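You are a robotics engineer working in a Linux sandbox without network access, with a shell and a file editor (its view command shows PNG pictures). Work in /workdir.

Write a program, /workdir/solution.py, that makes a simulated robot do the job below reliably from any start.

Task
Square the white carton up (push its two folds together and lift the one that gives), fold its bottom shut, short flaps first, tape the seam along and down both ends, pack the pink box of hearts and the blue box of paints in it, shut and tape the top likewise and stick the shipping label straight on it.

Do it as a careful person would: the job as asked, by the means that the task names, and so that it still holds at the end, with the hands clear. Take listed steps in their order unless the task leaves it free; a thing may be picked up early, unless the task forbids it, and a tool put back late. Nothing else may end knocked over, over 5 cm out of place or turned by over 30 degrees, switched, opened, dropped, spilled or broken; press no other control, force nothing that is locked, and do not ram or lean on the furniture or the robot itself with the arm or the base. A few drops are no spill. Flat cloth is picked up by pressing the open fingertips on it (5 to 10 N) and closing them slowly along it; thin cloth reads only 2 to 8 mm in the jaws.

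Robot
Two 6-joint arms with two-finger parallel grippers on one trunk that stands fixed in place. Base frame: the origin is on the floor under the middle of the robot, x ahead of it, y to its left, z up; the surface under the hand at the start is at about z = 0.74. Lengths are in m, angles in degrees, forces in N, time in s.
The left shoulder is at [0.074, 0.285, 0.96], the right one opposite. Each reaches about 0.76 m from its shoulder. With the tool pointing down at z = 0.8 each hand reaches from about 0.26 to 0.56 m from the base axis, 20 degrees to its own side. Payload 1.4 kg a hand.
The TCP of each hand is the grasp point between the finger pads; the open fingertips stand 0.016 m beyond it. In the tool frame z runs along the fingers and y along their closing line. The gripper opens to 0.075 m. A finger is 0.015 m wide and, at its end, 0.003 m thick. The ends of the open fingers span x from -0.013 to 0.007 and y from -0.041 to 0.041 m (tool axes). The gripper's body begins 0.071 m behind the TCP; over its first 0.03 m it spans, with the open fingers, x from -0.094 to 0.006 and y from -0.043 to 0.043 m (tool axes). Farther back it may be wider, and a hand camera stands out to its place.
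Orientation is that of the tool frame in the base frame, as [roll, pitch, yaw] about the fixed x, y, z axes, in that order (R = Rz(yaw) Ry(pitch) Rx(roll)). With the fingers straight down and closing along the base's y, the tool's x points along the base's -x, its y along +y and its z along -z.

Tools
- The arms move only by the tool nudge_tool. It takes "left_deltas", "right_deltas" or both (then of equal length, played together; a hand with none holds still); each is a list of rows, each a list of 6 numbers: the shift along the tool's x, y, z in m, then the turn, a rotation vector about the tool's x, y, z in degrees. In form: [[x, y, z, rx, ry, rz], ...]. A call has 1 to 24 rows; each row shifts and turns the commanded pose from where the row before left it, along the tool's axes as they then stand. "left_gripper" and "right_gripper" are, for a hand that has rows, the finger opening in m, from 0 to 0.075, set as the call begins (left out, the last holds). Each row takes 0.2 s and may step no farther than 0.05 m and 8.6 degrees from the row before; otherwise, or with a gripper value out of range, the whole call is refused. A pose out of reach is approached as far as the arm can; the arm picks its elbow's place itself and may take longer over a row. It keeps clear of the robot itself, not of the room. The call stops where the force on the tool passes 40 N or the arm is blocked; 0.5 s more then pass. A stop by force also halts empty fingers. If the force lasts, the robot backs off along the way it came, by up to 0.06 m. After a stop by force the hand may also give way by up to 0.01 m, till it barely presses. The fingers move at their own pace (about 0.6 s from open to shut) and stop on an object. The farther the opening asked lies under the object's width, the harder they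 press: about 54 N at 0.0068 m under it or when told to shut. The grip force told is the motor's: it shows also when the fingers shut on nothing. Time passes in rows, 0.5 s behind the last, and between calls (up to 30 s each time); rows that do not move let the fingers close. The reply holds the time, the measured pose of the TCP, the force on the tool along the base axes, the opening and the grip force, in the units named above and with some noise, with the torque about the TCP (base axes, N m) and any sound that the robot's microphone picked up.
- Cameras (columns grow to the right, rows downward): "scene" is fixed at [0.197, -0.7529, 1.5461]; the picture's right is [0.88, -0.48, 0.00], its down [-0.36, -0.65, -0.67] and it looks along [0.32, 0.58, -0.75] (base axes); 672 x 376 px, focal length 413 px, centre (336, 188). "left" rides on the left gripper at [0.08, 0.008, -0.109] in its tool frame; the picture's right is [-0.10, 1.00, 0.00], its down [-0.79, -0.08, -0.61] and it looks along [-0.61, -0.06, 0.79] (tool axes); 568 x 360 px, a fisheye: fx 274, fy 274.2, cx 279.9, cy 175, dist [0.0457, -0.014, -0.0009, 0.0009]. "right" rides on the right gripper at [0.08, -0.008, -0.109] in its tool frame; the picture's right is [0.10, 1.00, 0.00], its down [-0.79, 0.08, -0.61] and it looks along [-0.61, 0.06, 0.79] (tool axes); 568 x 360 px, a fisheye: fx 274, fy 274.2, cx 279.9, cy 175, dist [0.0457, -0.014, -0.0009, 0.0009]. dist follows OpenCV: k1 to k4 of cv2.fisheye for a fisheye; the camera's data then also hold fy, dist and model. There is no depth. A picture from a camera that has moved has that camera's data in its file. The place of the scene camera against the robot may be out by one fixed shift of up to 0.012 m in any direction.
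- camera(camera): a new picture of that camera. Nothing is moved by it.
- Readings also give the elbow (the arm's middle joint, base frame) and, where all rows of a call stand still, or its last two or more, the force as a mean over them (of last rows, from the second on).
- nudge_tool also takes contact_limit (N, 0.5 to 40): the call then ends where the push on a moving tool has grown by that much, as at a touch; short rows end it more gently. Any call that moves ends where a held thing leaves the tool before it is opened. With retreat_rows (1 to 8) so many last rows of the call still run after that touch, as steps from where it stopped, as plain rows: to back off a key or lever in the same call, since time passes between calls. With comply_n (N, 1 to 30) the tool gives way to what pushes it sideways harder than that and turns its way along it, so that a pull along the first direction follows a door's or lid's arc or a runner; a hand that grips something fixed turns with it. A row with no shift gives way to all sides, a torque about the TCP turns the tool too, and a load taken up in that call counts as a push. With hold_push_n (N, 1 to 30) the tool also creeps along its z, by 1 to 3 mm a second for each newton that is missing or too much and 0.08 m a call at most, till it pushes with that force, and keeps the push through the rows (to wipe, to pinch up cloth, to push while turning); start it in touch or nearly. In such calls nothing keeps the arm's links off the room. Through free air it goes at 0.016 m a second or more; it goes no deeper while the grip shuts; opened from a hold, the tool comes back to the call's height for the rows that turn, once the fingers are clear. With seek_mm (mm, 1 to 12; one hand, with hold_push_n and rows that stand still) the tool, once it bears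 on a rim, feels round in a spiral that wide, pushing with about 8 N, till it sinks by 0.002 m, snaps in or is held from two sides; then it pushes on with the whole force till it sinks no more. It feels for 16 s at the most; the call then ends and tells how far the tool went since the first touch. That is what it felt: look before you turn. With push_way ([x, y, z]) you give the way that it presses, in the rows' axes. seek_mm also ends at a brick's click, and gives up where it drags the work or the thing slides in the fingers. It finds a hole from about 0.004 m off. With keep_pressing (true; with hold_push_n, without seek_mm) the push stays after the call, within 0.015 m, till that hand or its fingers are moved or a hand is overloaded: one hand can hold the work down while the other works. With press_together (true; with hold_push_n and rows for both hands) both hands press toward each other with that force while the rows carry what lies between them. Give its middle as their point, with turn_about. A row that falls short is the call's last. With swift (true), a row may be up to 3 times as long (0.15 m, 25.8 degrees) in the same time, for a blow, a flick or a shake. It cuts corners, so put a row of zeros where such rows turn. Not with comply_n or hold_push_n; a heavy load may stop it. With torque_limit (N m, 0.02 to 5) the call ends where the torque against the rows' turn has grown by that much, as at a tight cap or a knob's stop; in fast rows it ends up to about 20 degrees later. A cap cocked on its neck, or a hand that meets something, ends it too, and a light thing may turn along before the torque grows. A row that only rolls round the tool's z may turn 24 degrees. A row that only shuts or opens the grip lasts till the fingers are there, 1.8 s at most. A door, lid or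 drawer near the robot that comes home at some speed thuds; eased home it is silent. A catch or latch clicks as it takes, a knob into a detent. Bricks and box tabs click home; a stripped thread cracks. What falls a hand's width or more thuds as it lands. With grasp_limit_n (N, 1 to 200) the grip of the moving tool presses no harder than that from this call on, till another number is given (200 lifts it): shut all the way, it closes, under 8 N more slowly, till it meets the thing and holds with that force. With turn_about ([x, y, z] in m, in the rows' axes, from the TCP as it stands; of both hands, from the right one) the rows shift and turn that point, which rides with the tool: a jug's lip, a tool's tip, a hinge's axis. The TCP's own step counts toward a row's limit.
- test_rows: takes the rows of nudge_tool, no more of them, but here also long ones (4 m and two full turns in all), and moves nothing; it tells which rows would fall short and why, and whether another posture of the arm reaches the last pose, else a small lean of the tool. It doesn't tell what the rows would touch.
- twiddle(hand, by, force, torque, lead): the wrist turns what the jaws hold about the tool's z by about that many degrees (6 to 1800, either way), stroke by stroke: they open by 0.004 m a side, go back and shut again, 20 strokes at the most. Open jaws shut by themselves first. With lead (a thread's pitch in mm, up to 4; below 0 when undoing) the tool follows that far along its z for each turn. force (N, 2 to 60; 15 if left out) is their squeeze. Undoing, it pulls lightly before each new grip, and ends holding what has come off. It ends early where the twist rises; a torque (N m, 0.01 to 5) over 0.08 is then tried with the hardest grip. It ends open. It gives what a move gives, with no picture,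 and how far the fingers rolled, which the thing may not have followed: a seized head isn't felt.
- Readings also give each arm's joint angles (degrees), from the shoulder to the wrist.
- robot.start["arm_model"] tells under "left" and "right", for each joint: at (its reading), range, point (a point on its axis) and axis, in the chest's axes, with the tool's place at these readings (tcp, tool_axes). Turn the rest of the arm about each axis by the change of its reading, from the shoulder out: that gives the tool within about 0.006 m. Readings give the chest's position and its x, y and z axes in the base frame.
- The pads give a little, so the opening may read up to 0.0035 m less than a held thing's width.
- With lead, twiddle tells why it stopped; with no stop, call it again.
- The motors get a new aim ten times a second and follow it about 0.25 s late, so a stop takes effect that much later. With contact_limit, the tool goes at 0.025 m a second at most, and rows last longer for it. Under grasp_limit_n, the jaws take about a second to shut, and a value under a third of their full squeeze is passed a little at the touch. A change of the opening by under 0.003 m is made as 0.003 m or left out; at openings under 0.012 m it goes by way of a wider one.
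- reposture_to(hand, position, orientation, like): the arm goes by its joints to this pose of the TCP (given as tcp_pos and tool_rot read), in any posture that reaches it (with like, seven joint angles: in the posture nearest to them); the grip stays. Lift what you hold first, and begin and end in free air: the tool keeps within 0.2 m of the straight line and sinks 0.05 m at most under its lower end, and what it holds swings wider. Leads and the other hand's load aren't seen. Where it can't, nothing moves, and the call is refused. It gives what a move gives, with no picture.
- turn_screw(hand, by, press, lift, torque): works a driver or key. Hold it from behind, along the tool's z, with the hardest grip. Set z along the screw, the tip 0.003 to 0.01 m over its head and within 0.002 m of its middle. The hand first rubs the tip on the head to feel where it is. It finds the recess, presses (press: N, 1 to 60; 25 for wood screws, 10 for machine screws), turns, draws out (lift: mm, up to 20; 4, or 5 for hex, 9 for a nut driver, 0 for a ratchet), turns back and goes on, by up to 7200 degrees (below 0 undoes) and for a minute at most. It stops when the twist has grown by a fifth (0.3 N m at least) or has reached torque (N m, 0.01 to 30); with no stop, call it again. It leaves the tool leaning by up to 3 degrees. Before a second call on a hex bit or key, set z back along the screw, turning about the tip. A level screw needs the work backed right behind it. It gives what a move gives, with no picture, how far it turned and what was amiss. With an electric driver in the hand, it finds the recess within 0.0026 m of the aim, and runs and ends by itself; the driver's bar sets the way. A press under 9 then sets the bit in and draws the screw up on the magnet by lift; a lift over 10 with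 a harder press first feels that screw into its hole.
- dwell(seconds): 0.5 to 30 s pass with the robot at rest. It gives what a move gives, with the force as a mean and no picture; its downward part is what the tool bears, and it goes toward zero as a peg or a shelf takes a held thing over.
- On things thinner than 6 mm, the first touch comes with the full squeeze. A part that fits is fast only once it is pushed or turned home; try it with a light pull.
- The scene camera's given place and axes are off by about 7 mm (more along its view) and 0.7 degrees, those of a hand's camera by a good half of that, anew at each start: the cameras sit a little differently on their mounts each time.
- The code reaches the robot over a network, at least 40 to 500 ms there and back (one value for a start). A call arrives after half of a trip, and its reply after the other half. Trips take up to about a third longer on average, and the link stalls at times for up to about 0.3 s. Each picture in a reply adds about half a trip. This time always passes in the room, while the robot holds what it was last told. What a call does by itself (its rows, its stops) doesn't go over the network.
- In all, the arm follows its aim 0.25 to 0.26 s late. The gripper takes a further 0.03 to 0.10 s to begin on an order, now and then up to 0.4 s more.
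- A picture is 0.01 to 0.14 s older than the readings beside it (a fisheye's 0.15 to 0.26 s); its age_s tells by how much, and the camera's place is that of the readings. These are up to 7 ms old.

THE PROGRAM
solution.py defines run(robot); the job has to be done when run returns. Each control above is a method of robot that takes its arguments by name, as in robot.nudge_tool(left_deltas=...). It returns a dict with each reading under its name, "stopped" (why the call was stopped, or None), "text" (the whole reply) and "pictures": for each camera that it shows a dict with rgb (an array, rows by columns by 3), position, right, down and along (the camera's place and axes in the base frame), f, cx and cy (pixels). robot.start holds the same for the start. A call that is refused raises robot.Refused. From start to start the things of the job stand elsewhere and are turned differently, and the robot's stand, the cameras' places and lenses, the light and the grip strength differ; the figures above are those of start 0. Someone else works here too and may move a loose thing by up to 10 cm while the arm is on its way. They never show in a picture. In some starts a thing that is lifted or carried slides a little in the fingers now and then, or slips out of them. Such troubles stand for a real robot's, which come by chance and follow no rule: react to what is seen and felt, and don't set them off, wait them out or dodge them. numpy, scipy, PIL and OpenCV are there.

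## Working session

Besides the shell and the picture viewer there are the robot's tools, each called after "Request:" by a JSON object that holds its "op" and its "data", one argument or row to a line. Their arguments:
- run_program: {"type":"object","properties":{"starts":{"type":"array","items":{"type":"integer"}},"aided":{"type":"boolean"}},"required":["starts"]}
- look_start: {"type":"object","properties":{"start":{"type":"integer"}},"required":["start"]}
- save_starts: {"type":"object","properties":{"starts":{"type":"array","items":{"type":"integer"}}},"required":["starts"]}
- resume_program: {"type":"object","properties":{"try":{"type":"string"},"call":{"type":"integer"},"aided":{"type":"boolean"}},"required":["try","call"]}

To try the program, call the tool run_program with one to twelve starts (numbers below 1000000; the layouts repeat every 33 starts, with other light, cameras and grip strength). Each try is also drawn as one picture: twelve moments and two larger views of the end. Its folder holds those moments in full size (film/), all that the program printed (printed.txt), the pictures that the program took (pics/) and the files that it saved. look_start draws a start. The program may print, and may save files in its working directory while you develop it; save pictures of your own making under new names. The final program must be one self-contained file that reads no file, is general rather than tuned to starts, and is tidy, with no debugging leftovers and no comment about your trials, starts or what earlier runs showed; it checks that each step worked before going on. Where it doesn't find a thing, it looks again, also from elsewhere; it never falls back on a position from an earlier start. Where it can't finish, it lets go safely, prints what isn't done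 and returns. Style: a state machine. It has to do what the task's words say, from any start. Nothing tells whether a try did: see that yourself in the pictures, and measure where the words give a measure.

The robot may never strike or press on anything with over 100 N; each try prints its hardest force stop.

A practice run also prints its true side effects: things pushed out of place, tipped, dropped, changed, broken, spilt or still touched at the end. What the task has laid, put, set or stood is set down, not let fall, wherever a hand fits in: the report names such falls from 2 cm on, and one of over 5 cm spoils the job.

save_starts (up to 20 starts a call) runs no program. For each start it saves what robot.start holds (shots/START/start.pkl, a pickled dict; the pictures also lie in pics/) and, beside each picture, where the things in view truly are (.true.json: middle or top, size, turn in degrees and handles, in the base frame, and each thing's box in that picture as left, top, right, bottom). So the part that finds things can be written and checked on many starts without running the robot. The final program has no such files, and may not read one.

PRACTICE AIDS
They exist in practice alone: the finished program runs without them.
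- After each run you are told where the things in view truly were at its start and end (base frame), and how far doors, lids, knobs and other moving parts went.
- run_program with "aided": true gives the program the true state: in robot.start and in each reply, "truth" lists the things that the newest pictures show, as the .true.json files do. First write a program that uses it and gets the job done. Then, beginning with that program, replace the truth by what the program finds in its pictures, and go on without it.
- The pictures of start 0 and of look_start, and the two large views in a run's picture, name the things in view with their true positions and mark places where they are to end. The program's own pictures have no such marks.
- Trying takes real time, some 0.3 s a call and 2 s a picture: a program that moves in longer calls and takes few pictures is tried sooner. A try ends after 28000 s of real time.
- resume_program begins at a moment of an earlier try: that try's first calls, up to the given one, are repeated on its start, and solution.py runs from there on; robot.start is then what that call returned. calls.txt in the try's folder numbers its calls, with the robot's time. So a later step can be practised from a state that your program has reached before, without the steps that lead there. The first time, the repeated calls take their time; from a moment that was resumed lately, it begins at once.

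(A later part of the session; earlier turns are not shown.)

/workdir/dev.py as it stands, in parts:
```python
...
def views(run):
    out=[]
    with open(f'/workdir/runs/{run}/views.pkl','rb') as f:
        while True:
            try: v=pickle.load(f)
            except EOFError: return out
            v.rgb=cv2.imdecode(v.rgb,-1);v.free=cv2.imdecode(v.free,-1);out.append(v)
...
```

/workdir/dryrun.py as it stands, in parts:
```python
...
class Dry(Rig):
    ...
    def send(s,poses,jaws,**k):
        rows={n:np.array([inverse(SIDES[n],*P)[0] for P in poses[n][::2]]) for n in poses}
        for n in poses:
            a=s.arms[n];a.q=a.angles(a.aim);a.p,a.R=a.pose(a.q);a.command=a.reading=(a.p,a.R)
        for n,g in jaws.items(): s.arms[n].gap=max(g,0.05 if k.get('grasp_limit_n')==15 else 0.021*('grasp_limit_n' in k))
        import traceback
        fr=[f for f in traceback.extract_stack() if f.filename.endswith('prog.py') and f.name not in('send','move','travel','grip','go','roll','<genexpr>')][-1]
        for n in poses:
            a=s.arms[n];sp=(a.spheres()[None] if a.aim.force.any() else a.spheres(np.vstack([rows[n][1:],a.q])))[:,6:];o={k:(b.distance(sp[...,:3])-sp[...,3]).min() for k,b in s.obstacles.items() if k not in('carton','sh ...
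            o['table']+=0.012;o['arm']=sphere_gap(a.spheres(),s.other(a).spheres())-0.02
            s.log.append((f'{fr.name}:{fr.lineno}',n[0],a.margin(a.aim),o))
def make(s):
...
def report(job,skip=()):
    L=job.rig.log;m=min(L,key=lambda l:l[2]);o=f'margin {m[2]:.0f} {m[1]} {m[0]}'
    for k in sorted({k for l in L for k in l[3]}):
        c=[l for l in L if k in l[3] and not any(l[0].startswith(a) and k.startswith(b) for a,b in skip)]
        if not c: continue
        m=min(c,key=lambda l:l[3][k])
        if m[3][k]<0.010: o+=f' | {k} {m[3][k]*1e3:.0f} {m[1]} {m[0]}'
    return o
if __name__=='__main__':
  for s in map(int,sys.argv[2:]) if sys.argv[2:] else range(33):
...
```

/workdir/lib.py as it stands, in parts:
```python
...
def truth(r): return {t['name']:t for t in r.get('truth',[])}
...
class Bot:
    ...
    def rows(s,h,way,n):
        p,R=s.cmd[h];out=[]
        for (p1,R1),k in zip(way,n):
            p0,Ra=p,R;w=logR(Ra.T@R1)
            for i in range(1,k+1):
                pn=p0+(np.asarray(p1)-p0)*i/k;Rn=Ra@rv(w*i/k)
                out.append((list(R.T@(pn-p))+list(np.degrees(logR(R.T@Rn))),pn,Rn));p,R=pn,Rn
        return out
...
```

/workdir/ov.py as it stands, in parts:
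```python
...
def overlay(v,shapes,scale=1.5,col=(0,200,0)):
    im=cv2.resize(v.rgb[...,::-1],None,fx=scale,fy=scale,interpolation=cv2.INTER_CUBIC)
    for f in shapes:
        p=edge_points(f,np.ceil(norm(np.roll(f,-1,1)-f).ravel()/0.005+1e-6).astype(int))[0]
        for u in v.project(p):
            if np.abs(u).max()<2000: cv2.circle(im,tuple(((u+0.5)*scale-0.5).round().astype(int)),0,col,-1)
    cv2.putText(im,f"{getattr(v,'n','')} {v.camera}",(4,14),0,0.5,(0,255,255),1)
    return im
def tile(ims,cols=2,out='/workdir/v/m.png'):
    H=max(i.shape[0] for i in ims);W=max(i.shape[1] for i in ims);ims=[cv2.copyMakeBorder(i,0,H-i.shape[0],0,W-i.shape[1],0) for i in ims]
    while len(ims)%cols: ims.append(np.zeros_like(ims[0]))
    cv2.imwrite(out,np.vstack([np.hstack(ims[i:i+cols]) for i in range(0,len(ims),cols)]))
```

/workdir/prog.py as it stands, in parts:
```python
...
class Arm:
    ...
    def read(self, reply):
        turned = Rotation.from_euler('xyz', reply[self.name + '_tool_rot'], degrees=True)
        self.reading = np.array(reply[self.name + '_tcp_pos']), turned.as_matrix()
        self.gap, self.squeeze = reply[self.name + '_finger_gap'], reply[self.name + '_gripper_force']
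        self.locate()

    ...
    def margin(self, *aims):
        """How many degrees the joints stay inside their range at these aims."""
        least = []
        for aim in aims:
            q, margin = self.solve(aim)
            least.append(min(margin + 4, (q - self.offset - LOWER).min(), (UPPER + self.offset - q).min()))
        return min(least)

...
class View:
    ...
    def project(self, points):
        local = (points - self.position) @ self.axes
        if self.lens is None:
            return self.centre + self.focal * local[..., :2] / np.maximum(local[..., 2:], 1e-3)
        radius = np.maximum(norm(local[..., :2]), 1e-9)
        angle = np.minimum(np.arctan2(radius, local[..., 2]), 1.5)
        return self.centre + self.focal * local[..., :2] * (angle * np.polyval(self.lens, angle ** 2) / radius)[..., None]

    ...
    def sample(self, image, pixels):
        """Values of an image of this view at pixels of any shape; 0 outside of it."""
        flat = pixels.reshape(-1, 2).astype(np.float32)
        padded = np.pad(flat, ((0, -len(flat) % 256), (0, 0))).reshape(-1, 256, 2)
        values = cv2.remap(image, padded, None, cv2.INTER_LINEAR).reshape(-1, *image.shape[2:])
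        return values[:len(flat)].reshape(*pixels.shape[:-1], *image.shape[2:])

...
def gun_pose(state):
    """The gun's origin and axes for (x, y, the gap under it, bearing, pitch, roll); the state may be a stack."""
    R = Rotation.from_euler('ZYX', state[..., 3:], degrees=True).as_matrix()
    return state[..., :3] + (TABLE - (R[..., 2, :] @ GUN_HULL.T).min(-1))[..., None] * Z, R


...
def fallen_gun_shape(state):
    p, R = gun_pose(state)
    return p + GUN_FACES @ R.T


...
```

```bash
cd /workdir && sed -n 1,62p src/i_opening.py; python3 - <<'E'
s=open('/workdir/dryrun.py').read()
s=s.replace("s.log.append((f'{fr.name}:{fr.lineno}',n[0],a.margin(a.aim),o))","s.log.append((f'{fr.name}:{fr.lineno}',n[0],a.margin(a.aim),o,min(rows[n][:,2].min(),a.q[2]),a.q[2]))")
s=s.replace("    return o\nif __name","""    st={}
    for l in L:
        if l[4]<42: k=l[0].split(':')[0]+' '+l[1];st[k]=min(st.get(k,(99,99)),(round(l[4]),round(l[5])))
    return o+f' J3 {st}'
if __name""")
open('/workdir/dryrun.py','w').write(s)
E
(python3 dryrun.py none 0 2 4 6 8 10 > a1.txt 2>&1 &  python3 dryrun.py none 17 22 23 26 29 31 > a2.txt 2>&1; wait); cut -c1-420 a1.txt a2.txt | sed 's/\[.*\] margin/ margin/'
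```

```text
# ---------------------------------------------------------------- opening and moving the carton

SHEET_PRESS = 7
FRONT_CORNER = vec(-0.013, 0, 0.016)  # of the fingertips
SPAN = WIDTH + CARD / 2
LYING_CLAMP = (50, 15, -15)


def in_step(*poses):
    """Ways for both hands, from poses of both."""
    return {name: [pose[name] for pose in poses] for name in SIDES}


def clamp(side, middle, u, dip, splay, roll, out=0.0, force=0.0):
    """A shut hand points at its end wall, splayed toward a direction that dips below the horizontal."""
    inward, toward = side * u, cos(dip) * np.cross(Z, u) - sin(dip) * Z
    R = frame(cos(splay) * inward + sin(splay) * toward, toward) @ turn(Z, -side * roll)
    return Aim(middle - (HALF_LENGTH + out) * inward, R, force=force * (inward + 0.05 * Z))


class Handling:
    """Slides, opens, stands up and turns over the carton."""

    def __init__(self, scene):
        self.scene, self.rig = scene, scene.rig
        self.left, self.right = self.rig.left, self.rig.right

    def sheet_lies_well(self, slack=0.0):
        off = self.scene.places['sheet'] - self.scene.sheet_goal()
        return (np.abs(off + 0.01 * X) < vec(0.02, 0.025, 6) + slack * vec(1, 1, 200)).all()

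    def closing_place(self, stance):
        """Where both arms can fold and tape; nearer the robot, that is farther to the right."""
        x = self.scene.depth_of_work(vec(0.22, 0.16), -0.08, max(0.445, self.scene.front + 0.085))
        return vec(x, 0.35 * (x - 0.45) - (0.078 if stance == 'upright' else 0.06), 90 * (x - 0.45) - 86.5)

    def turning_place(self):
        return vec(self.scene.depth_of_work(vec(0.22, 0.26), 0, max(0.43, self.scene.front + 0.11)), 0, -90)

    def packing_place(self):
        return vec(max(0.38, self.scene.front + 0.065), 0.02, -90)

    def presses(self, arm, points):
        """Fingertips on the sheet at these points, as upright as the arm's reach allows, or None."""
        for lean in (5, 11, 17, 22):
            aims = [Aim(point, arm.leaning(point, lean)) for point in points]
            room = self.rig.room(arm.spheres(np.array([arm.solve(aim)[0] for aim in aims]), 0), self.rig.obstacles).min()
            if arm.margin(*aims, aims[0].by(0.03 * Z)) > 8 and room > 0.027 and \
                    min(point[0] for point in points) > self.scene.front + 0.02:
                return aims
        return None

    def stroke(self, start, end):
        """Ways for the hands that take the sheet from one place to another; one hand cannot turn it."""
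        places = np.linspace(start, end, 4)

        def way(arm, offset):
            return self.presses(arm, [at_height(place, TABLE + 0.009) + turn(Z, place[2] - start[2]) @ offset
                                      for place in places])
Still running in the background as job /tmp/bash_jobs.1000/16fb491f3402 (pid 18730).
```

```bash
cd /workdir && cat ov.py; cat t26.py; W=200 ./lg 518 543 103_start62
```

```text
from dev import *
def ortho(V,z,step=0.002):
    g=table_grid(z,step);tot=np.zeros(g.shape,np.float32);w=np.zeros(g.shape[:2],np.float32)
    for v in V:
        px=v.project(g);s=v.sample(v.free,px)*np.float32(unit(v.position-g)[...,2]**2);tot+=s[...,None]*v.sample(v.rgb,px);w+=s
    return (tot/np.maximum(w,1e-3)[...,None])[...,::-1].astype(np.uint8)
def up(im): return np.ascontiguousarray(np.swapaxes(im,0,1)[::-1,::-1])
def like(V,c,z,step=0.002): return cv2.cvtColor((fused(V,c,table_grid(z,step))[0]*255).astype(np.uint8),cv2.COLOR_GRAY2BGR)
def overlay(v,shapes,scale=1.5,col=(0,200,0)):
    im=cv2.resize(v.rgb[...,::-1],None,fx=scale,fy=scale,interpolation=cv2.INTER_CUBIC)
    for f in shapes:
        p=edge_points(f,np.ceil(norm(np.roll(f,-1,1)-f).ravel()/0.005+1e-6).astype(int))[0]
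        for u in v.project(p):
            if np.abs(u).max()<2000: cv2.circle(im,tuple(((u+0.5)*scale-0.5).round().astype(int)),0,col,-1)
    cv2.putText(im,f"{getattr(v,'n','')} {v.camera}",(4,14),0,0.5,(0,255,255),1)
    return im
def tile(ims,cols=2,out='/workdir/v/m.png'):
    H=max(i.shape[0] for i in ims);W=max(i.shape[1] for i in ims);ims=[cv2.copyMakeBorder(i,0,H-i.shape[0],0,W-i.shape[1],0) for i in ims]
    while len(ims)%cols: ims.append(np.zeros_like(ims[0]))
    cv2.imwrite(out,np.vstack([np.hstack(ims[i:i+cols]) for i in range(0,len(ims),cols)]))
from dev import *
import time,sys
def test(run,a,b,k,n=None):
    V=[v for v in views(run) if a<v.n<=b];t=[v.truth['red tape gun'] for v in V if 'red tape gun' in v.truth][-1];g=vec(*t['centre'])
    sc=load(run,n)[0].scene;c=sc.carton
    def err(s):
        p,R=gun_pose(s);return s[2:].round(3),'c',((p+R@vec(0.057,0.016,0)-g)*1e3).round(),'h',((p-0.037*R[:,0]-t['handles'][0])*1e3).round()
    for i in range(3,min(len(V),k)+1):
        t0=time.time();W=V[:i];s=sc.guess_fallen_gun(W)
        print(run,''.join(v.camera[0] for v in W),*err(s),t['yaw'],t['tilt'],'%.0fs'%(time.time()-t0),end=' ')
        f=refit_fallen_gun([v.behind(c.shape(c.state),gun_pose(s)[0]) for v in W],s);print('refit',round(f.support,2),*err(f.state),(f.doubt[:2]*1e3).round(1))
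if __name__=='__main__':
  test('100_start46',343,349,6,357);test('100_start46',390,396,5,395);test('092_start46',335,350,5,350);test('089_start5',351,999,4)
#518 put:1758 r e[129 301 123] 123d F[0 -1 -3] R1 g0 L350/65 H[32 53 163][-49 95 191] BW=92 Lb=90 Bt=90 Ft=90 Lt=90 Rt=90 |528 -80 792 y-89 t90 >> ['heard: thud']
!! SETBACK Slipped the gun slipped out of the hand [('tape',2810),('put_down',1790),('put',1758),('travel',680),('move',543),('after_stop',562)]
== #518 1132s recover
#519 draw_back:591 l e[0 -1 0] 0d F[0 0 0] R2 g24 r e[0 0 1] 0d F[0 0 -1] R2 g24 BW=92 Lb=90 Bt=90 Ft=90 Lt=90 Rt=90 |528 -80 792 y-89 t90
#520 1137s recover:2912 l e[-5 -2 -3] 1d F[0 0 1] R2 g24 r e[0 2 -2] 1d F[-1 0 1] R2 g24 BW=92 Lb=90 Bt=90 Ft=90 Lt=90 Rt=90 |528 -80 792 y-89 t90
#522 look_again:1567 l e[-1 -2 -2] 0d F[0 1 2] R5 g75 BW=92 Lb=90 Bt=90 Ft=90 Lt=90 |528 -80 792 y-89 t90
#524 look_again:1567 r e[-3 0 0] 1d F[0 0 0] R5 g75 BW=92 Bt=90 Ft=90 Lt=90 Rt=90
   fit card slr s0.73 [452,-80,-88,92,6,4,1,4] +- [0.3,0.4,0.2,0.3]
   fit card slr s0.74 [452,-80,-88,92,-1,60,1,4] +- [0.3,0.3,0.2,0.3]
   fit card slr s0.77 [452,-80,-88,92,57,59,1,4] +- [0.3,0.3,0.2,0.3]
   fit card slr s0.78 [452,-80,-88,92,85,84,31,12] +- [0.3,0.3,0.2,0.3]
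   fit card slr s0.84 [452,-80,-88,92,89,88,53,56] +- [0.3,0.3,0.2,0.3]
   fit card slr s0.91 [452,-80,-88,92,90,89,86,87] +- [0.3,0.3,0.2,0.3]
#527 look_again:1567 l e[2 0 0] 0d F[0 0 0] R3 g75 BW=92 Bt=90 Ft=90 Lt=90 Rt=90 |528 -80 792 y-89 t90
#530 look_again:1567 r e[-1 0 -4] 1d F[0 0 1] R2 g75 BW=92 Bt=90 Ft=90 Lt=90 Rt=90 |528 -80 792 y-89 t90
#532 look_again:1567 r e[-2 -1 -3] 1d F[3 -1 -1] R3 g75 BW=92 Bt=90 Ft=90 Lt=90 Rt=90 |528 -80 792 y-89 t90
   fit red rlsr s0.39 [519,-224,0,222,-3,180] +- [0.8,0.8,0.0,0.6]
   fit red rlsr s0.38 [550,-197,0,222,-3,182] +- [0.9,0.8,0.0,0.5]
#534 look_again:1567 l e[2 -1 -7] 1d F[-1 1 2] R4 g75 BW=92 Bt=90 Ft=90 Lt=90 Rt=90 |528 -80 792 y-89 t90
   fit red rlsrl s0.37 [519,-224,0,222,-3,180] +- [0.8,0.8,0.0,0.6]
   fit red rlsrl s0.36 [519,-224,0,223,-4,176] +- [0.8,0.8,0.0,0.6]
#536 look_again:1567 r e[-2 0 1] 1d F[2 -1 -3] R2 g75 BW=92 Bt=90 Ft=90 Lt=90 Rt=90 |528 -80 792 y-89 t90
   fit red rlsrlr s0.25 [511,-207,0,207,-21,-91] +- [1.1,0.9,0.0,0.6]
   fit red rlsrlr s0.33 [524,-203,0,200,-31,-116] +- [0.8,0.6,0.0,0.5]
#538 look_again:1567 l e[1 -1 2] 0d F[0 0 0] R2 g75 BW=92 Bt=90 Ft=90 Lt=90 Rt=90 |528 -80 792 y-89 t90
   fit red rlsrlr s0.30 [510,-200,0,203,-24,-91] +- [0.7,0.5,0.0,0.4]
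   fit red rlsrlr s0.33 [512,-202,0,206,-27,-124] +- [0.9,0.6,0.0,0.4]
#540 look_again:1567 r e[-2 2 -3] 1d F[0 -1 1] R3 g75 BW=92 Bt=90 Ft=90 Lt=90 Rt=90 |528 -80 792 y-89 t90
   fit red rlsrlr s0.40 [519,-224,0,221,-3,179] +- [0.6,0.6,0.0,0.3]
   fit red rlsrlr s0.40 [520,-224,0,221,-5,177] +- [0.7,0.6,0.0,0.4]
#542 look_again:1567 l e[-1 -1 -4] 0d F[0 1 1] R3 g75 BW=92 Bt=90 Ft=90 Lt=90 Rt=90 |528 -80 792 y-89 t90
!! SETBACK Setback the gun was not found [('recover',2913),('take_stock',1483),('find_fallen_gun',1500)]
== #543 1213s recover
```

```bash
cd /workdir && cut -c1-520 a1.txt a2.txt | sed 's/\[.*\] margin/ margin/'; cat > t49.py <<'E'
from ov import *
ims=[]
for run,ns,st in (('103_start62',(531,533,537),(0.519,-0.224,0,222,-3,180)),):
    for v in views(run):
        if v.n in ns or v.n==526: ims.append(overlay(v,[fallen_gun_shape(vec(*st))],1.3));print(v.n,v.truth.get('red tape gun'))
tile(ims,2,'v/a.png')
E
python3 t49.py | cut -c1-300;  W=200 ./lg 615 640 103_start61 | grep "fit red"; W=200 ./lg 538 565 103_start58 | grep "fit red"
```

```text
Tape at the bottom, on the right wall, the seam and the left wall: [0.05 0.2  0.05] m
Tape at the top, on the right wall, the seam and the left wall: [0.05 0.2  0.05] m
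The label is turned by 0 degrees and lies 0.000 m from its goal.
0 121s 2 2  margin -2 r down_left_wall:2505 | arm -22 r dab:2645 | blue box 10 l let_go:1755 | gun -15 r hover:1735 | pink box -1 l tumble:2249 J3 {'down_left_wall r': (18, 19), 'lay r': (32, 51)}
Tape at the bottom, on the right wall, the seam and the left wall: [0.05 0.2  0.05] m
Tape at the top, on the right wall, the seam and the left wall: [0.05 0.2  0.05] m
The label is turned by 0 degrees and lies 0.000 m from its goal.
2 102s 2 2  margin -3 r long_flaps:2368 | arm -21 r dab:2645 | blue box 2 l tumble:2250 | gun -14 r hover:1735 | pink box 1 l tumble:2237 J3 {'press_long_flaps r': (36, 37), 'hover r': (38, 50), 'step_clear r': (33, 34), 'finish r': (40, 106)}
Tape at the bottom, on the right wall, the seam and the left wall: [0.05 0.2  0.05] m
Tape at the top, on the right wall, the seam and the left wall: [0.05 0.2  0.05] m
The label is turned by 0 degrees and lies 0.000 m from its goal.
4 92s 2 1  margin -3 r long_flaps:2368 | arm -19 r dab:2645 | gun -15 r hover:1735 | leaflet -27 r let_go:1751 | pink box 6 l tumble:2250 J3 {'press_long_flaps r': (36, 37), 'hover r': (37, 62)}
Tape at the bottom, on the right wall, the seam and the left wall: [0.05 0.2  0.05] m
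Tape at the top, on the right wall, the seam and the left wall: [0.05 0.2  0.05] m
The label is turned by 0 degrees and lies 0.000 m from its goal.
6 121s 2 2  margin -1 r down_left_wall:2505 | arm -22 r dab:2645 | gun -15 r hover:1735 | pink box 1 l tumble:2250 J3 {'down_left_wall r': (18, 19), 'lay r': (35, 52)}
Tape at the bottom, on the right wall, the seam and the left wall: [0.05 0.2  0.05] m
Tape at the top, on the right wall, the seam and the left wall: [0.05 0.2  0.05] m
The label is turned by 0 degrees and lies 0.000 m from its goal.
8 87s 2 1  margin -3 r long_flaps:2368 | arm -19 r dab:2645 | blue box 10 l tumble:2248 | gun -14 r hover:1735 | pink box 2 l tumble:2237 J3 {'press_long_flaps r': (36, 37), 'hover r': (40, 70)}
Tape at the bottom, on the right wall, the seam and the left wall: [0.05 0.2  0.05] m
Tape at the top, on the right wall, the seam and the left wall: [0.05 0.2  0.05] m
The label is turned by 0 degrees and lies 0.000 m from its goal.
10 68s 1 1  margin -3 r long_flaps:2368 | arm -22 r dab:2645 | blue box 6 l tumble:2237 | gun -15 r hover:1735 J3 {'hover l': (39, 40), 'press_long_flaps r': (36, 37), 'hover r': (40, 67), 'step_clear r': (40, 41)}
Tape at the bottom, on the right wall, the seam and the left wall: [0.05 0.2  0.05] m
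Tape at the top, on the right wall, the seam and the left wall: [0.05 0.2  0.05] m
The label is turned by 0 degrees and lies 0.000 m from its goal.
17 102s 4 1  margin -3 r long_flaps:2368 | arm -22 r dab:2645 | blue box -19 l rake:1782 | gun -11 r hover:1735 | label -9 l seize:1741 | leaflet -2 l rake:1781 | pink box -0 l tumble:2250 J3 {'rake l': (40, 40), 'hover l': (38, 39), 'seize l': (22, 23), 'put l': (32, 95), 'press_long_flaps r': (36, 37), 'hover r': (38, 48), 'put r': (41, 88), 'pack l': (39, 55)}
Tape at the bottom, on the right wall, the seam and the left wall: [0.05 0.2  0.05] m
Tape at the top, on the right wall, the seam and the left wall: [0.05 0.2  0.05] m
The label is turned by 0 degrees and lies 0.000 m from its goal.
22 101s 2 1  margin -3 r long_flaps:2368 | arm -22 r dab:2645 | gun -14 r hover:1735 | label -2 l long_flaps:2364 | pink box 0 l tumble:2250 J3 {'press_long_flaps r': (36, 37)}
Tape at the bottom, on the right wall, the seam and the left wall: [0.05 0.2  0.05] m
Tape at the top, on the right wall, the seam and the left wall: [0.05 0.2  0.05] m
The label is turned by 0 degrees and lies 0.000 m from its goal.
23 106s 2 2  margin -3 r long_flaps:2368 | arm -21 r dab:2645 | blue box -1 l tumble:2249 | gun -8 r hover:1735 | pink box 2 l tumble:2237 J3 {'press_long_flaps r': (36, 37), 'hover r': (40, 49), 'put r': (41, 65), 'step_clear r': (31, 32), 'finish r': (36, 106)}
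Tape at the bottom, on the right wall, the seam and the left wall: [0.05 0.2  0.05] m
Tape at the top, on the right wall, the seam and the left wall: [0.05 0.2  0.05] m
The label is turned by 0 degrees and lies 0.000 m from its goal.
26 92s 2 2  margin -3 r long_flaps:2368 | arm -19 r dab:2645 | blue box 2 l tumble:2250 | gun -15 r hover:1735 | label 5 l over_bend:2199 J3 {'press_long_flaps r': (36, 37)}
Tape at the bottom, on the right wall, the seam and the left wall: [0.05 0.2  0.05] m
Tape at the top, on the right wall, the seam and the left wall: [0.05 0.2  0.05] m
The label is turned by 0 degrees and lies 0.000 m from its goal.
29 91s 2 2  margin -3 r long_flaps:2368 | arm -22 r dab:2645 | blue box 8 l tumble:2248 | gun -14 r hover:1735 | pink box 3 l tumble:2237 J3 {'press_long_flaps r': (36, 37), 'hover r': (38, 84)}
Tape at the bottom, on the right wall, the seam and the left wall: [0.05 0.2  0.05] m
Tape at the top, on the right wall, the seam and the left wall: [0.05 0.2  0.05] m
The label is turned by 0 degrees and lies 0.000 m from its goal.
31 85s 2 2  margin -3 r long_flaps:2368 | arm -19 r dab:2645 | gun -14 r hover:1735 | label -19 l long_flaps:2364 | pink box -4 l tumble:2250 J3 {'press_long_flaps r': (36, 37)}
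526 {'name': 'red tape gun', 'centre': [0.47, -0.249, 0.767], 'size': [0.307, 0.125, 0.058], 'yaw': -139.0, 'tilt': 176, 'foot_top_z': [0.727, 0.808], 'handles': [[0.552, -0.2, 0.761]]}
531 {'name': 'red tape gun', 'centre': [0.47, -0.249, 0.767], 'size': [0.307, 0.125, 0.058], 'yaw': -139.0, 'tilt': 176, 'foot_top_z': [0.727, 0.808], 'handles': [[0.552, -0.2, 0.761]]}
533 {'name': 'red tape gun', 'centre': [0.47, -0.249, 0.767], 'size': [0.307, 0.125, 0.058], 'yaw': -139.0, 'tilt': 176, 'foot_top_z': [0.727, 0.808], 'handles': [[0.552, -0.2, 0.761]]}
537 {'name': 'red tape gun', 'centre': [0.47, -0.249, 0.767], 'size': [0.307, 0.125, 0.058], 'yaw': -139.0, 'tilt': 176, 'foot_top_z': [0.727, 0.808], 'handles': [[0.552, -0.2, 0.761]]}
   fit red rlsr s0.31 [569,-354,0,172,-20,-90] +- [2.0,0.7,0.0,0.6]
   fit red rlsr s0.38 [596,-367,0,174,-21,-94] +- [1.9,0.7,0.0,0.6]
   fit red rlsrr s0.37 [580,-355,0,172,-22,-90] +- [1.2,0.4,0.0,0.4]
   fit red rlsrr s0.30 [570,-353,0,171,-39,-92] +- [2.1,0.7,0.0,0.6]
   fit red rlsrrr s0.32 [569,-364,0,173,-20,-91] +- [1.3,0.4,0.0,0.4]
   fit red rlsrrr s0.26 [581,-355,0,172,-20,-91] +- [1.5,0.4,0.0,0.4]
   fit red rlsrrr s0.50 [558,-355,0,171,-3,179] +- [0.8,0.4,0.0,0.3]
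   fit red rlsrrr s0.52 [561,-355,0,171,-6,175] +- [0.8,0.4,0.0,0.3]
   fit red rlsrrr s0.51 [559,-356,0,171,-4,179] +- [0.8,0.4,0.0,0.3]
   fit red rlsrrr s0.52 [561,-355,0,171,-6,175] +- [0.8,0.4,0.0,0.3]
   fit red rlsr s0.45 [622,-516,0,149,-3,179] +- [0.9,0.7,0.0,0.5]
   fit red rlsr s0.47 [623,-516,0,150,-4,177] +- [0.9,0.7,0.0,0.4]
   fit red rlsrr s0.42 [623,-516,0,149,-3,179] +- [0.9,0.6,0.0,0.4]
   fit red rlsrr s0.44 [624,-517,0,150,-4,177] +- [0.9,0.6,0.0,0.4]
   fit red rlsrrr s0.34 [633,-511,0,140,-6,90] +- [0.6,0.5,0.0,0.2]
   fit red rlsrrr s0.33 [623,-501,0,140,-5,81] +- [0.7,0.6,0.0,0.3]
   fit red rlsrrr s0.34 [632,-511,0,140,-6,89] +- [0.6,0.5,0.0,0.2]
   fit red rlsrrr s0.34 [627,-507,0,140,-10,89] +- [0.6,0.5,0.0,0.2]
   fit red rlsrrr s0.33 [632,-511,0,140,-6,89] +- [0.6,0.5,0.0,0.2]
   fit red rlsrrr s0.35 [631,-510,0,140,-8,87] +- [0.6,0.5,0.0,0.2]
```

View /workdir/v/a.png

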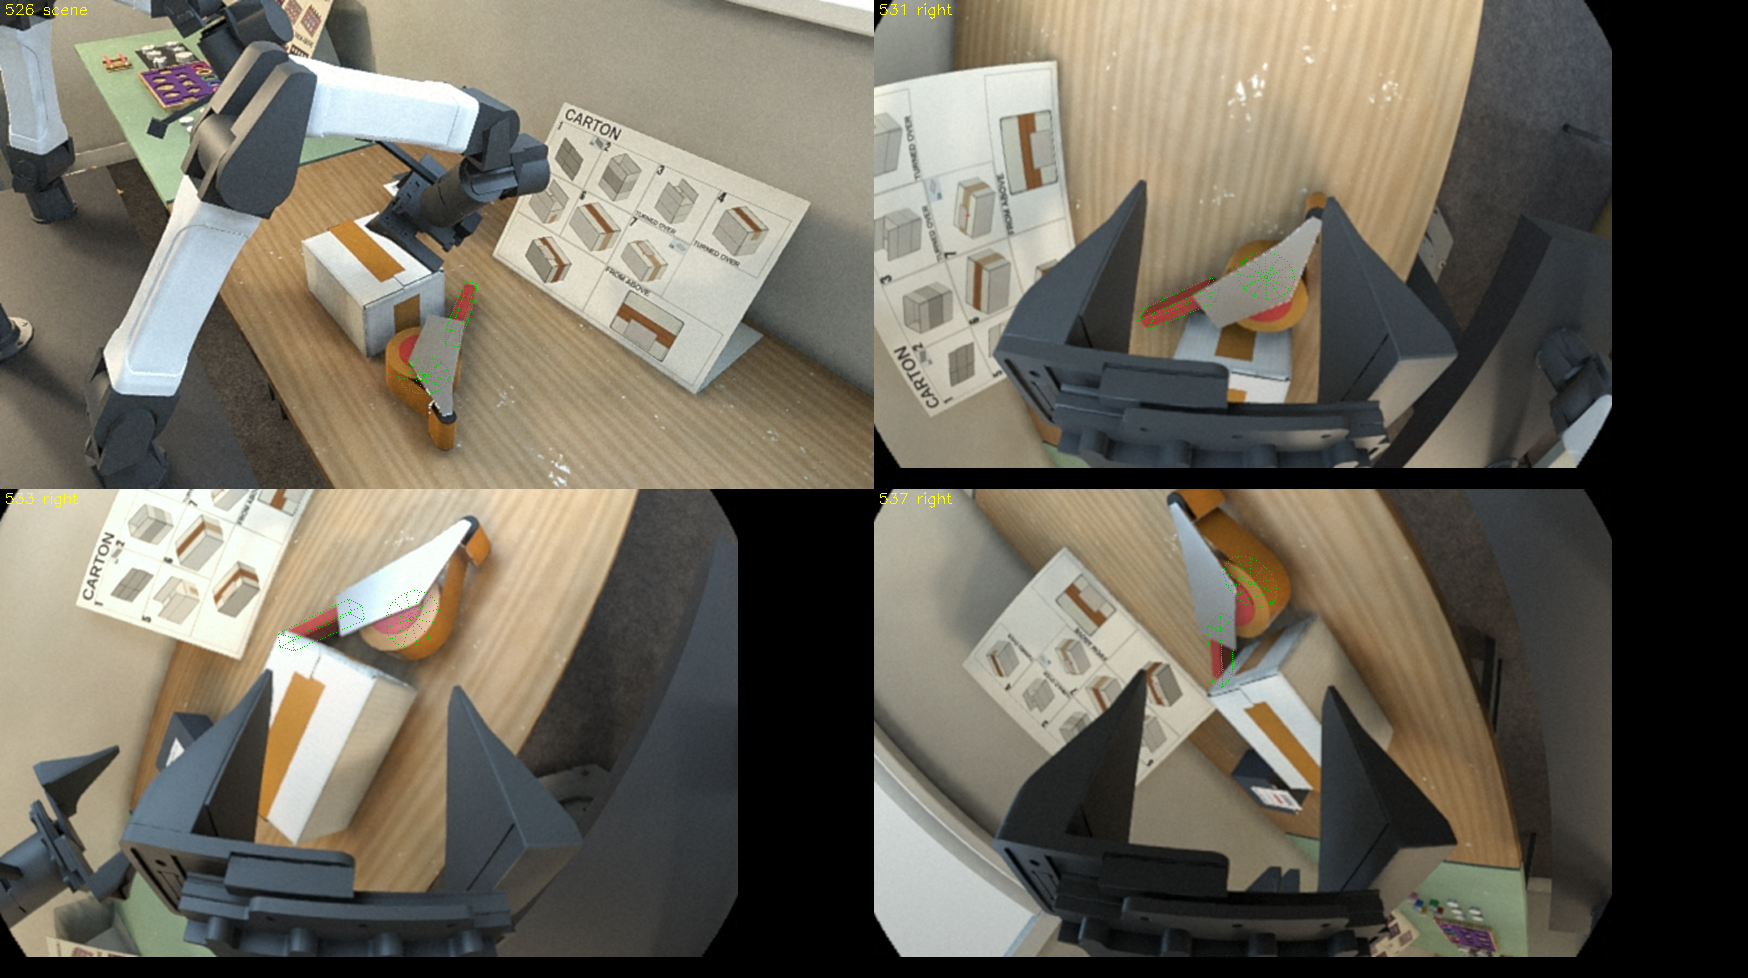

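```bash
cd /workdir && sed -n 1,180p src/d_fitting.py; grep -n "def behind" -A16 src/c_vision.py
```

```text
# ---------------------------------------------------------------- fitting shapes to pictures

# For each colour, mixes of red, green and blue of which one is higher on the thing than round it.
CONTRAST = {'white': [(-0.6, 0, 1.2)], 'red': [(0.6, -1.2, 0.6)], 'blue': [(-0.6, 0, 0.6)],
            'card': [(-0.6, 0, 1.2), (0.2, 0.3, 0), (-0.15, -0.2, 0)]}
WELL_SEEN, PLAINLY_SEEN = 0.6, 0.7


def likeness(view, colour):
    """How much each pixel looks like a colour, from 0 to 1."""
    red, green, blue = np.moveaxis(cv2.GaussianBlur(view.rgb.astype(np.float32), (0, 0), 0.7) + 6, -1, 0)
    warm, cool = np.log(red / green), np.log(blue / green)

    def over(value, limit, width):
        return np.clip((value - limit) / width + 0.5, 0, 1)

    grey = over(0.15, np.maximum(np.abs(warm), np.abs(cool)), 0.08) * over(0.2, warm - cool, 0.1)
    rosy = over(warm + cool, 0.22, 0.15) * over(warm, 0.1, 0.1) * over(red, 60, 20)
    sky = over(cool - warm, 0.5, 0.2) * over(blue, 60, 20)
    return {'white': grey * over(green, 95, 30), 'red': rosy, 'blue': sky,
            'tape': over(warm - cool, 0.95, 0.3) * over(-0.3, cool, 0.2),
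            'dark': over(100, np.maximum(red, green), 30) * over(0.3, np.abs(warm - cool), 0.2),
            'wood': over(warm - cool, 0.24, 0.1) * over(-0.1, cool, 0.08) * over(warm, 0.03, 0.06)}[colour]


def fused(views, image, points):
    """The mean of an image of each view at points, over the views that show them, and the weight of that mean."""
    total, weight = np.zeros((2, *points.shape[:-1]), np.float32)
    for view in views:
        pixels = view.project(points)
        shown = view.sample(view.free, pixels) * np.float32(unit(view.position - points)[..., 2] ** 2)
        total += shown * view.sample(image(view), pixels)
        weight += shown
    return total / np.maximum(weight, 1e-3), weight


def search(views, layers, reach, allowed, bearings=range(0, 180, 5)):
    """The place (x, y, bearing) on the table where all layers of a pattern show best.

    A layer is a colour, a height, and a function that tells where (along, across) the colour is to be (above 0)
    and not to be (below 0).
    """
    step = 0.003
    grid, rim = table_grid(0, step), int(reach / step)
    rows, columns = np.nonzero(allowed(grid))
    grid = grid[max(rows.min() - rim, 0):rows.max() + rim, max(columns.min() - rim, 0):columns.max() + rim]
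    barred = ~allowed(grid)
    seen = [fused(views, lambda view: likeness(view, colour), grid + z * Z) for colour, z, _ in layers]
    offsets = step * np.arange(-rim, rim + 1)
    patch, best = np.stack(np.meshgrid(offsets, offsets), -1), (-np.inf, None)
    for bearing in bearings:
        along, across = np.moveaxis(patch @ turn(Z, bearing)[:2, :2], -1, 0)
        score = 1
        for (share, weight), (_, _, pattern) in zip(seen, layers):
            sign = np.sign(np.float32(pattern(along, across)))
            kernel = sign / np.float32(np.where(sign > 0, (sign > 0).sum(), max((sign < 0).sum(), 1)))
            image = 0.3 + (share - 0.3) * np.minimum(weight * 5, 1)
            score = score * np.maximum(cv2.filter2D(image, -1, kernel), 0)
        score[barred] = -1
        if score.max() > best[0]:
            best = score.max(), vec(*grid.reshape(-1, 3)[score.argmax(), :2], bearing)
    return best[1]


def within(along, across, length, width):
    return (np.abs(along) < length / 2) & (np.abs(across) < width / 2)


def rectangle(length, width, rim=0.016):
    return lambda along, across: (2.0 * within(along, across, length, width)
                                  - within(along, across, length + 2 * rim, width + 2 * rim))


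def quad(middle, half_side, rise):
    return [middle - half_side, middle + half_side, middle + half_side + rise, middle - half_side + rise]


def box_faces(low, high):
    corners = np.array(list(product(*zip(low, high))), float)
    return corners[[[0, 1, 3, 2], [4, 5, 7, 6], [0, 1, 5, 4], [2, 3, 7, 6], [0, 2, 6, 4], [1, 3, 7, 5]]]


def disc_faces(middle, radius):
    rim = middle + radius * np.array([heading(angle) for angle in range(0, 390, 15)])
    return np.array([[middle, *rim[k:k + 3]] for k in range(0, 24, 2)])


def posed(faces, place):
    return faces @ turn(Z, place[2]).T + at_height(place, 0)


def meets(faces, origin, rays):
    """How far along each ray the first of some four-cornered faces is met."""
    sides = np.roll(faces, -1, 1) - faces
    normals = unit(np.cross(faces[:, 2] - faces[:, 0], faces[:, 3] - faces[:, 1]))
    inward = np.cross(normals[:, None], sides)
    with np.errstate(divide='ignore', invalid='ignore'):
        depth = ((faces[:, 0] - origin) * normals).sum(1) / (rays @ normals.T)
        depths_inside = ((origin - faces) * inward).sum(-1) + depth[..., None] * np.einsum('nc,fkc->nfk', rays, inward)
    return np.where((depths_inside >= -1e-9).all(-1) & (depth > 0), depth, np.inf).min(1)


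def edge_points(faces, counts):
    edge = np.repeat(np.arange(len(counts)), counts)
    share = (np.arange(len(edge)) - np.repeat(np.cumsum(counts) - counts, counts) + 0.5) / counts[edge]
    starts, ends = faces.reshape(-1, 3)[edge], np.roll(faces, -1, 1).reshape(-1, 3)[edge]
    return starts + (ends - starts) * share[:, None], unit(ends - starts)


def outline_evidence(shape, state, spread, views, colour, reach):
    """Across each point of a shape's outline: how strong an edge shows, and how the state moves the point."""
    faces = shape(state)
    counts = np.ceil(norm(np.roll(faces, -1, 1) - faces).ravel() / 0.008).astype(int)
    points, tangents = edge_points(faces, counts)
    moved = np.array([(edge_points(shape(state + 0.01 * change), counts)[0] - points) * 100
                      for change in np.diag(spread)])
    offsets = np.linspace(-reach, reach, 49)
    strengths, slopes = [], []
    for view in views:
        rays = points - view.position
        inward = unit(np.cross(rays, tangents))
        ahead, behind = (np.isfinite(meets(faces, view.position, unit(rays + side * inward)))
                         for side in (0.0015, -0.0015))
        inward[behind] *= -1
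        use = (ahead != behind) & view.shows(points) & view.shows(points - 0.004 * inward)
        if not use.any():
            continue
        span = np.maximum(reach / 20, 1.2 * norm(rays[use]) / view.focal[0])[:, None]
        image = cv2.GaussianBlur(np.float32(view.rgb), (0, 0), 0.7)
        inner, outer = (view.project(points[use, None] + inward[use, None] * (offsets + side * span)[..., None])
                        for side in (1, -1))
        change = view.sample(image, inner) - view.sample(image, outer)
        rise = np.maximum((change @ np.float32(CONTRAST[colour]).T).max(-1) - 3, 0)
        rise *= view.sample(view.free, inner) * view.sample(view.free, outer)
        strengths.append(rise / (rise + 20))
        slopes.append((moved[:, use] * inward[use]).sum(-1).T)
    if not strengths:
        return np.zeros((0, len(offsets)), np.float32), np.zeros((0, len(state)))
    return np.float32(np.vstack(strengths)), np.vstack(slopes)


@dataclass
class Fit:
    """A shape's state, the share of its outline that shows there, and the doubt that is left in each number."""
    state: np.ndarray
    support: float
    doubt: np.ndarray


def fit(shape, guess, spread, views, colour):
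    """Moves a shape, a function from a state to faces, until its outline lies on the pictures' edges."""
    random = np.random.default_rng(0)
    state, spread = vec(*guess), vec(*spread)
    for reach in (0.036, 0.018, 0.008, 0.005):
        strength, slopes = outline_evidence(shape, state, spread, views, colour, reach)
        if len(strength) < 12:
            return Fit(state, 0.0, spread)
        smooth = cv2.GaussianBlur(strength, (0, 1), 2.0 if reach > 0.01 else 3.0)
        rows, steps = np.arange(len(smooth)), slopes * 24 / reach
        covariance = np.linalg.inv(steps.T @ steps / len(steps) / 8 ** 2 + np.eye(len(state)))
        change = np.zeros(len(state))
        for _ in range(9):
            tries = random.multivariate_normal(change, covariance, 300, method='eigh')
            tries[0] = change
            places = np.clip(24 + tries @ steps.T, 0, 47.99)
            cells, part = places.astype(int), places % 1
            score = (smooth[rows, cells] * (1 - part) + smooth[rows, cells + 1] * part).sum(1)
            score -= 0.5 * norm(tries + (state - guess) / spread) ** 2
            elite = tries[np.argsort(-score)[:25]]
            change, covariance = elite[:5].mean(0), 0.25 * covariance + 0.75 * np.atleast_2d(np.cov(elite.T))
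        state = state + change * spread
    found = cv2.dilate(strength, np.ones((1, 15)))[rows, np.clip(24 + steps @ change, 0, 48).astype(int)] > 0.35
    information = slopes[found].T @ slopes[found] / 0.004 ** 2 + np.eye(len(state))
    return Fit(state, found.mean(), spread * np.sqrt(np.diag(np.linalg.inv(information))))


def best_fit(shape, guesses, *arguments):
    return max((fit(shape, guess, *arguments) for guess in guesses if guess is not None), key=lambda each: each.support)
58:    def behind(self, faces, point=None):
59-        """This view without the pixels in which faces stand, or stand nearer than a point."""
60-        rays, view = self.coarse_rays() @ self.axes.T, copy(self)
61-        depths = meets(faces, self.position, rays.reshape(-1, 3)).reshape(rays.shape[:2])
62-        view.free = self.free & self.mask(np.isinf(depths) if point is None else depths > norm(point - self.position))
63-        return view
64-
65-    def free_pixels(self):
66-        """A mask of the pixels that show neither the arms nor the rim of the lens."""
67-        rays = self.coarse_rays()
68-        middles = (self.arms[:, :3] - self.position) @ self.axes
69-        apart = norm(middles) > 0.045
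70-        middles, radii = middles[apart], self.arms[apart, 3] + 0.002 + 0.006 * (norm(middles[apart]) > 0.25)
71-        along = rays @ middles.T
72-        hidden = ((along > 0) & (norm(middles) ** 2 - along ** 2 < radii ** 2)).any(-1)
73-        if self.lens is not None:
74-            hidden |= rays[..., 2] < cos(60)
```

```bash
cd /workdir && cat > t49.py <<'E'
from ov import *
ims=[]
for run,ns,st in (('103_start62',(531,533),(0.519,-0.224,0,222,-3,180)),):
    p,R=gun_pose(vec(*st))
    for v in views(run):
        if v.n in ns:
            xs,ys=np.meshgrid(np.arange(-0.11,0.23,0.0004),np.arange(-0.06,0.09,0.0004))
            g=np.dstack([xs,ys,0*xs-0.029])@R.T+p
            im=np.ascontiguousarray(v.sample(v.rgb,v.project(g))[...,::-1].astype(np.uint8))
            for x in np.arange(-0.1,0.23,0.02): cv2.putText(im,'%d'%round(x*100),(int((x+0.11)/0.0004),12),0,0.4,(0,0,0));im[::6,int((x+0.11)/0.0004)]=0
            for y in np.arange(-0.04,0.09,0.02): cv2.putText(im,'%d'%round(y*100),(0,int((y+0.06)/0.0004)),0,0.4,(0,0,0));im[int((y+0.06)/0.0004),::6]=0
            ims.append(im)
tile(ims,1,'v/a.png')
E
python3 t49.py
```

```text
(no output)
```

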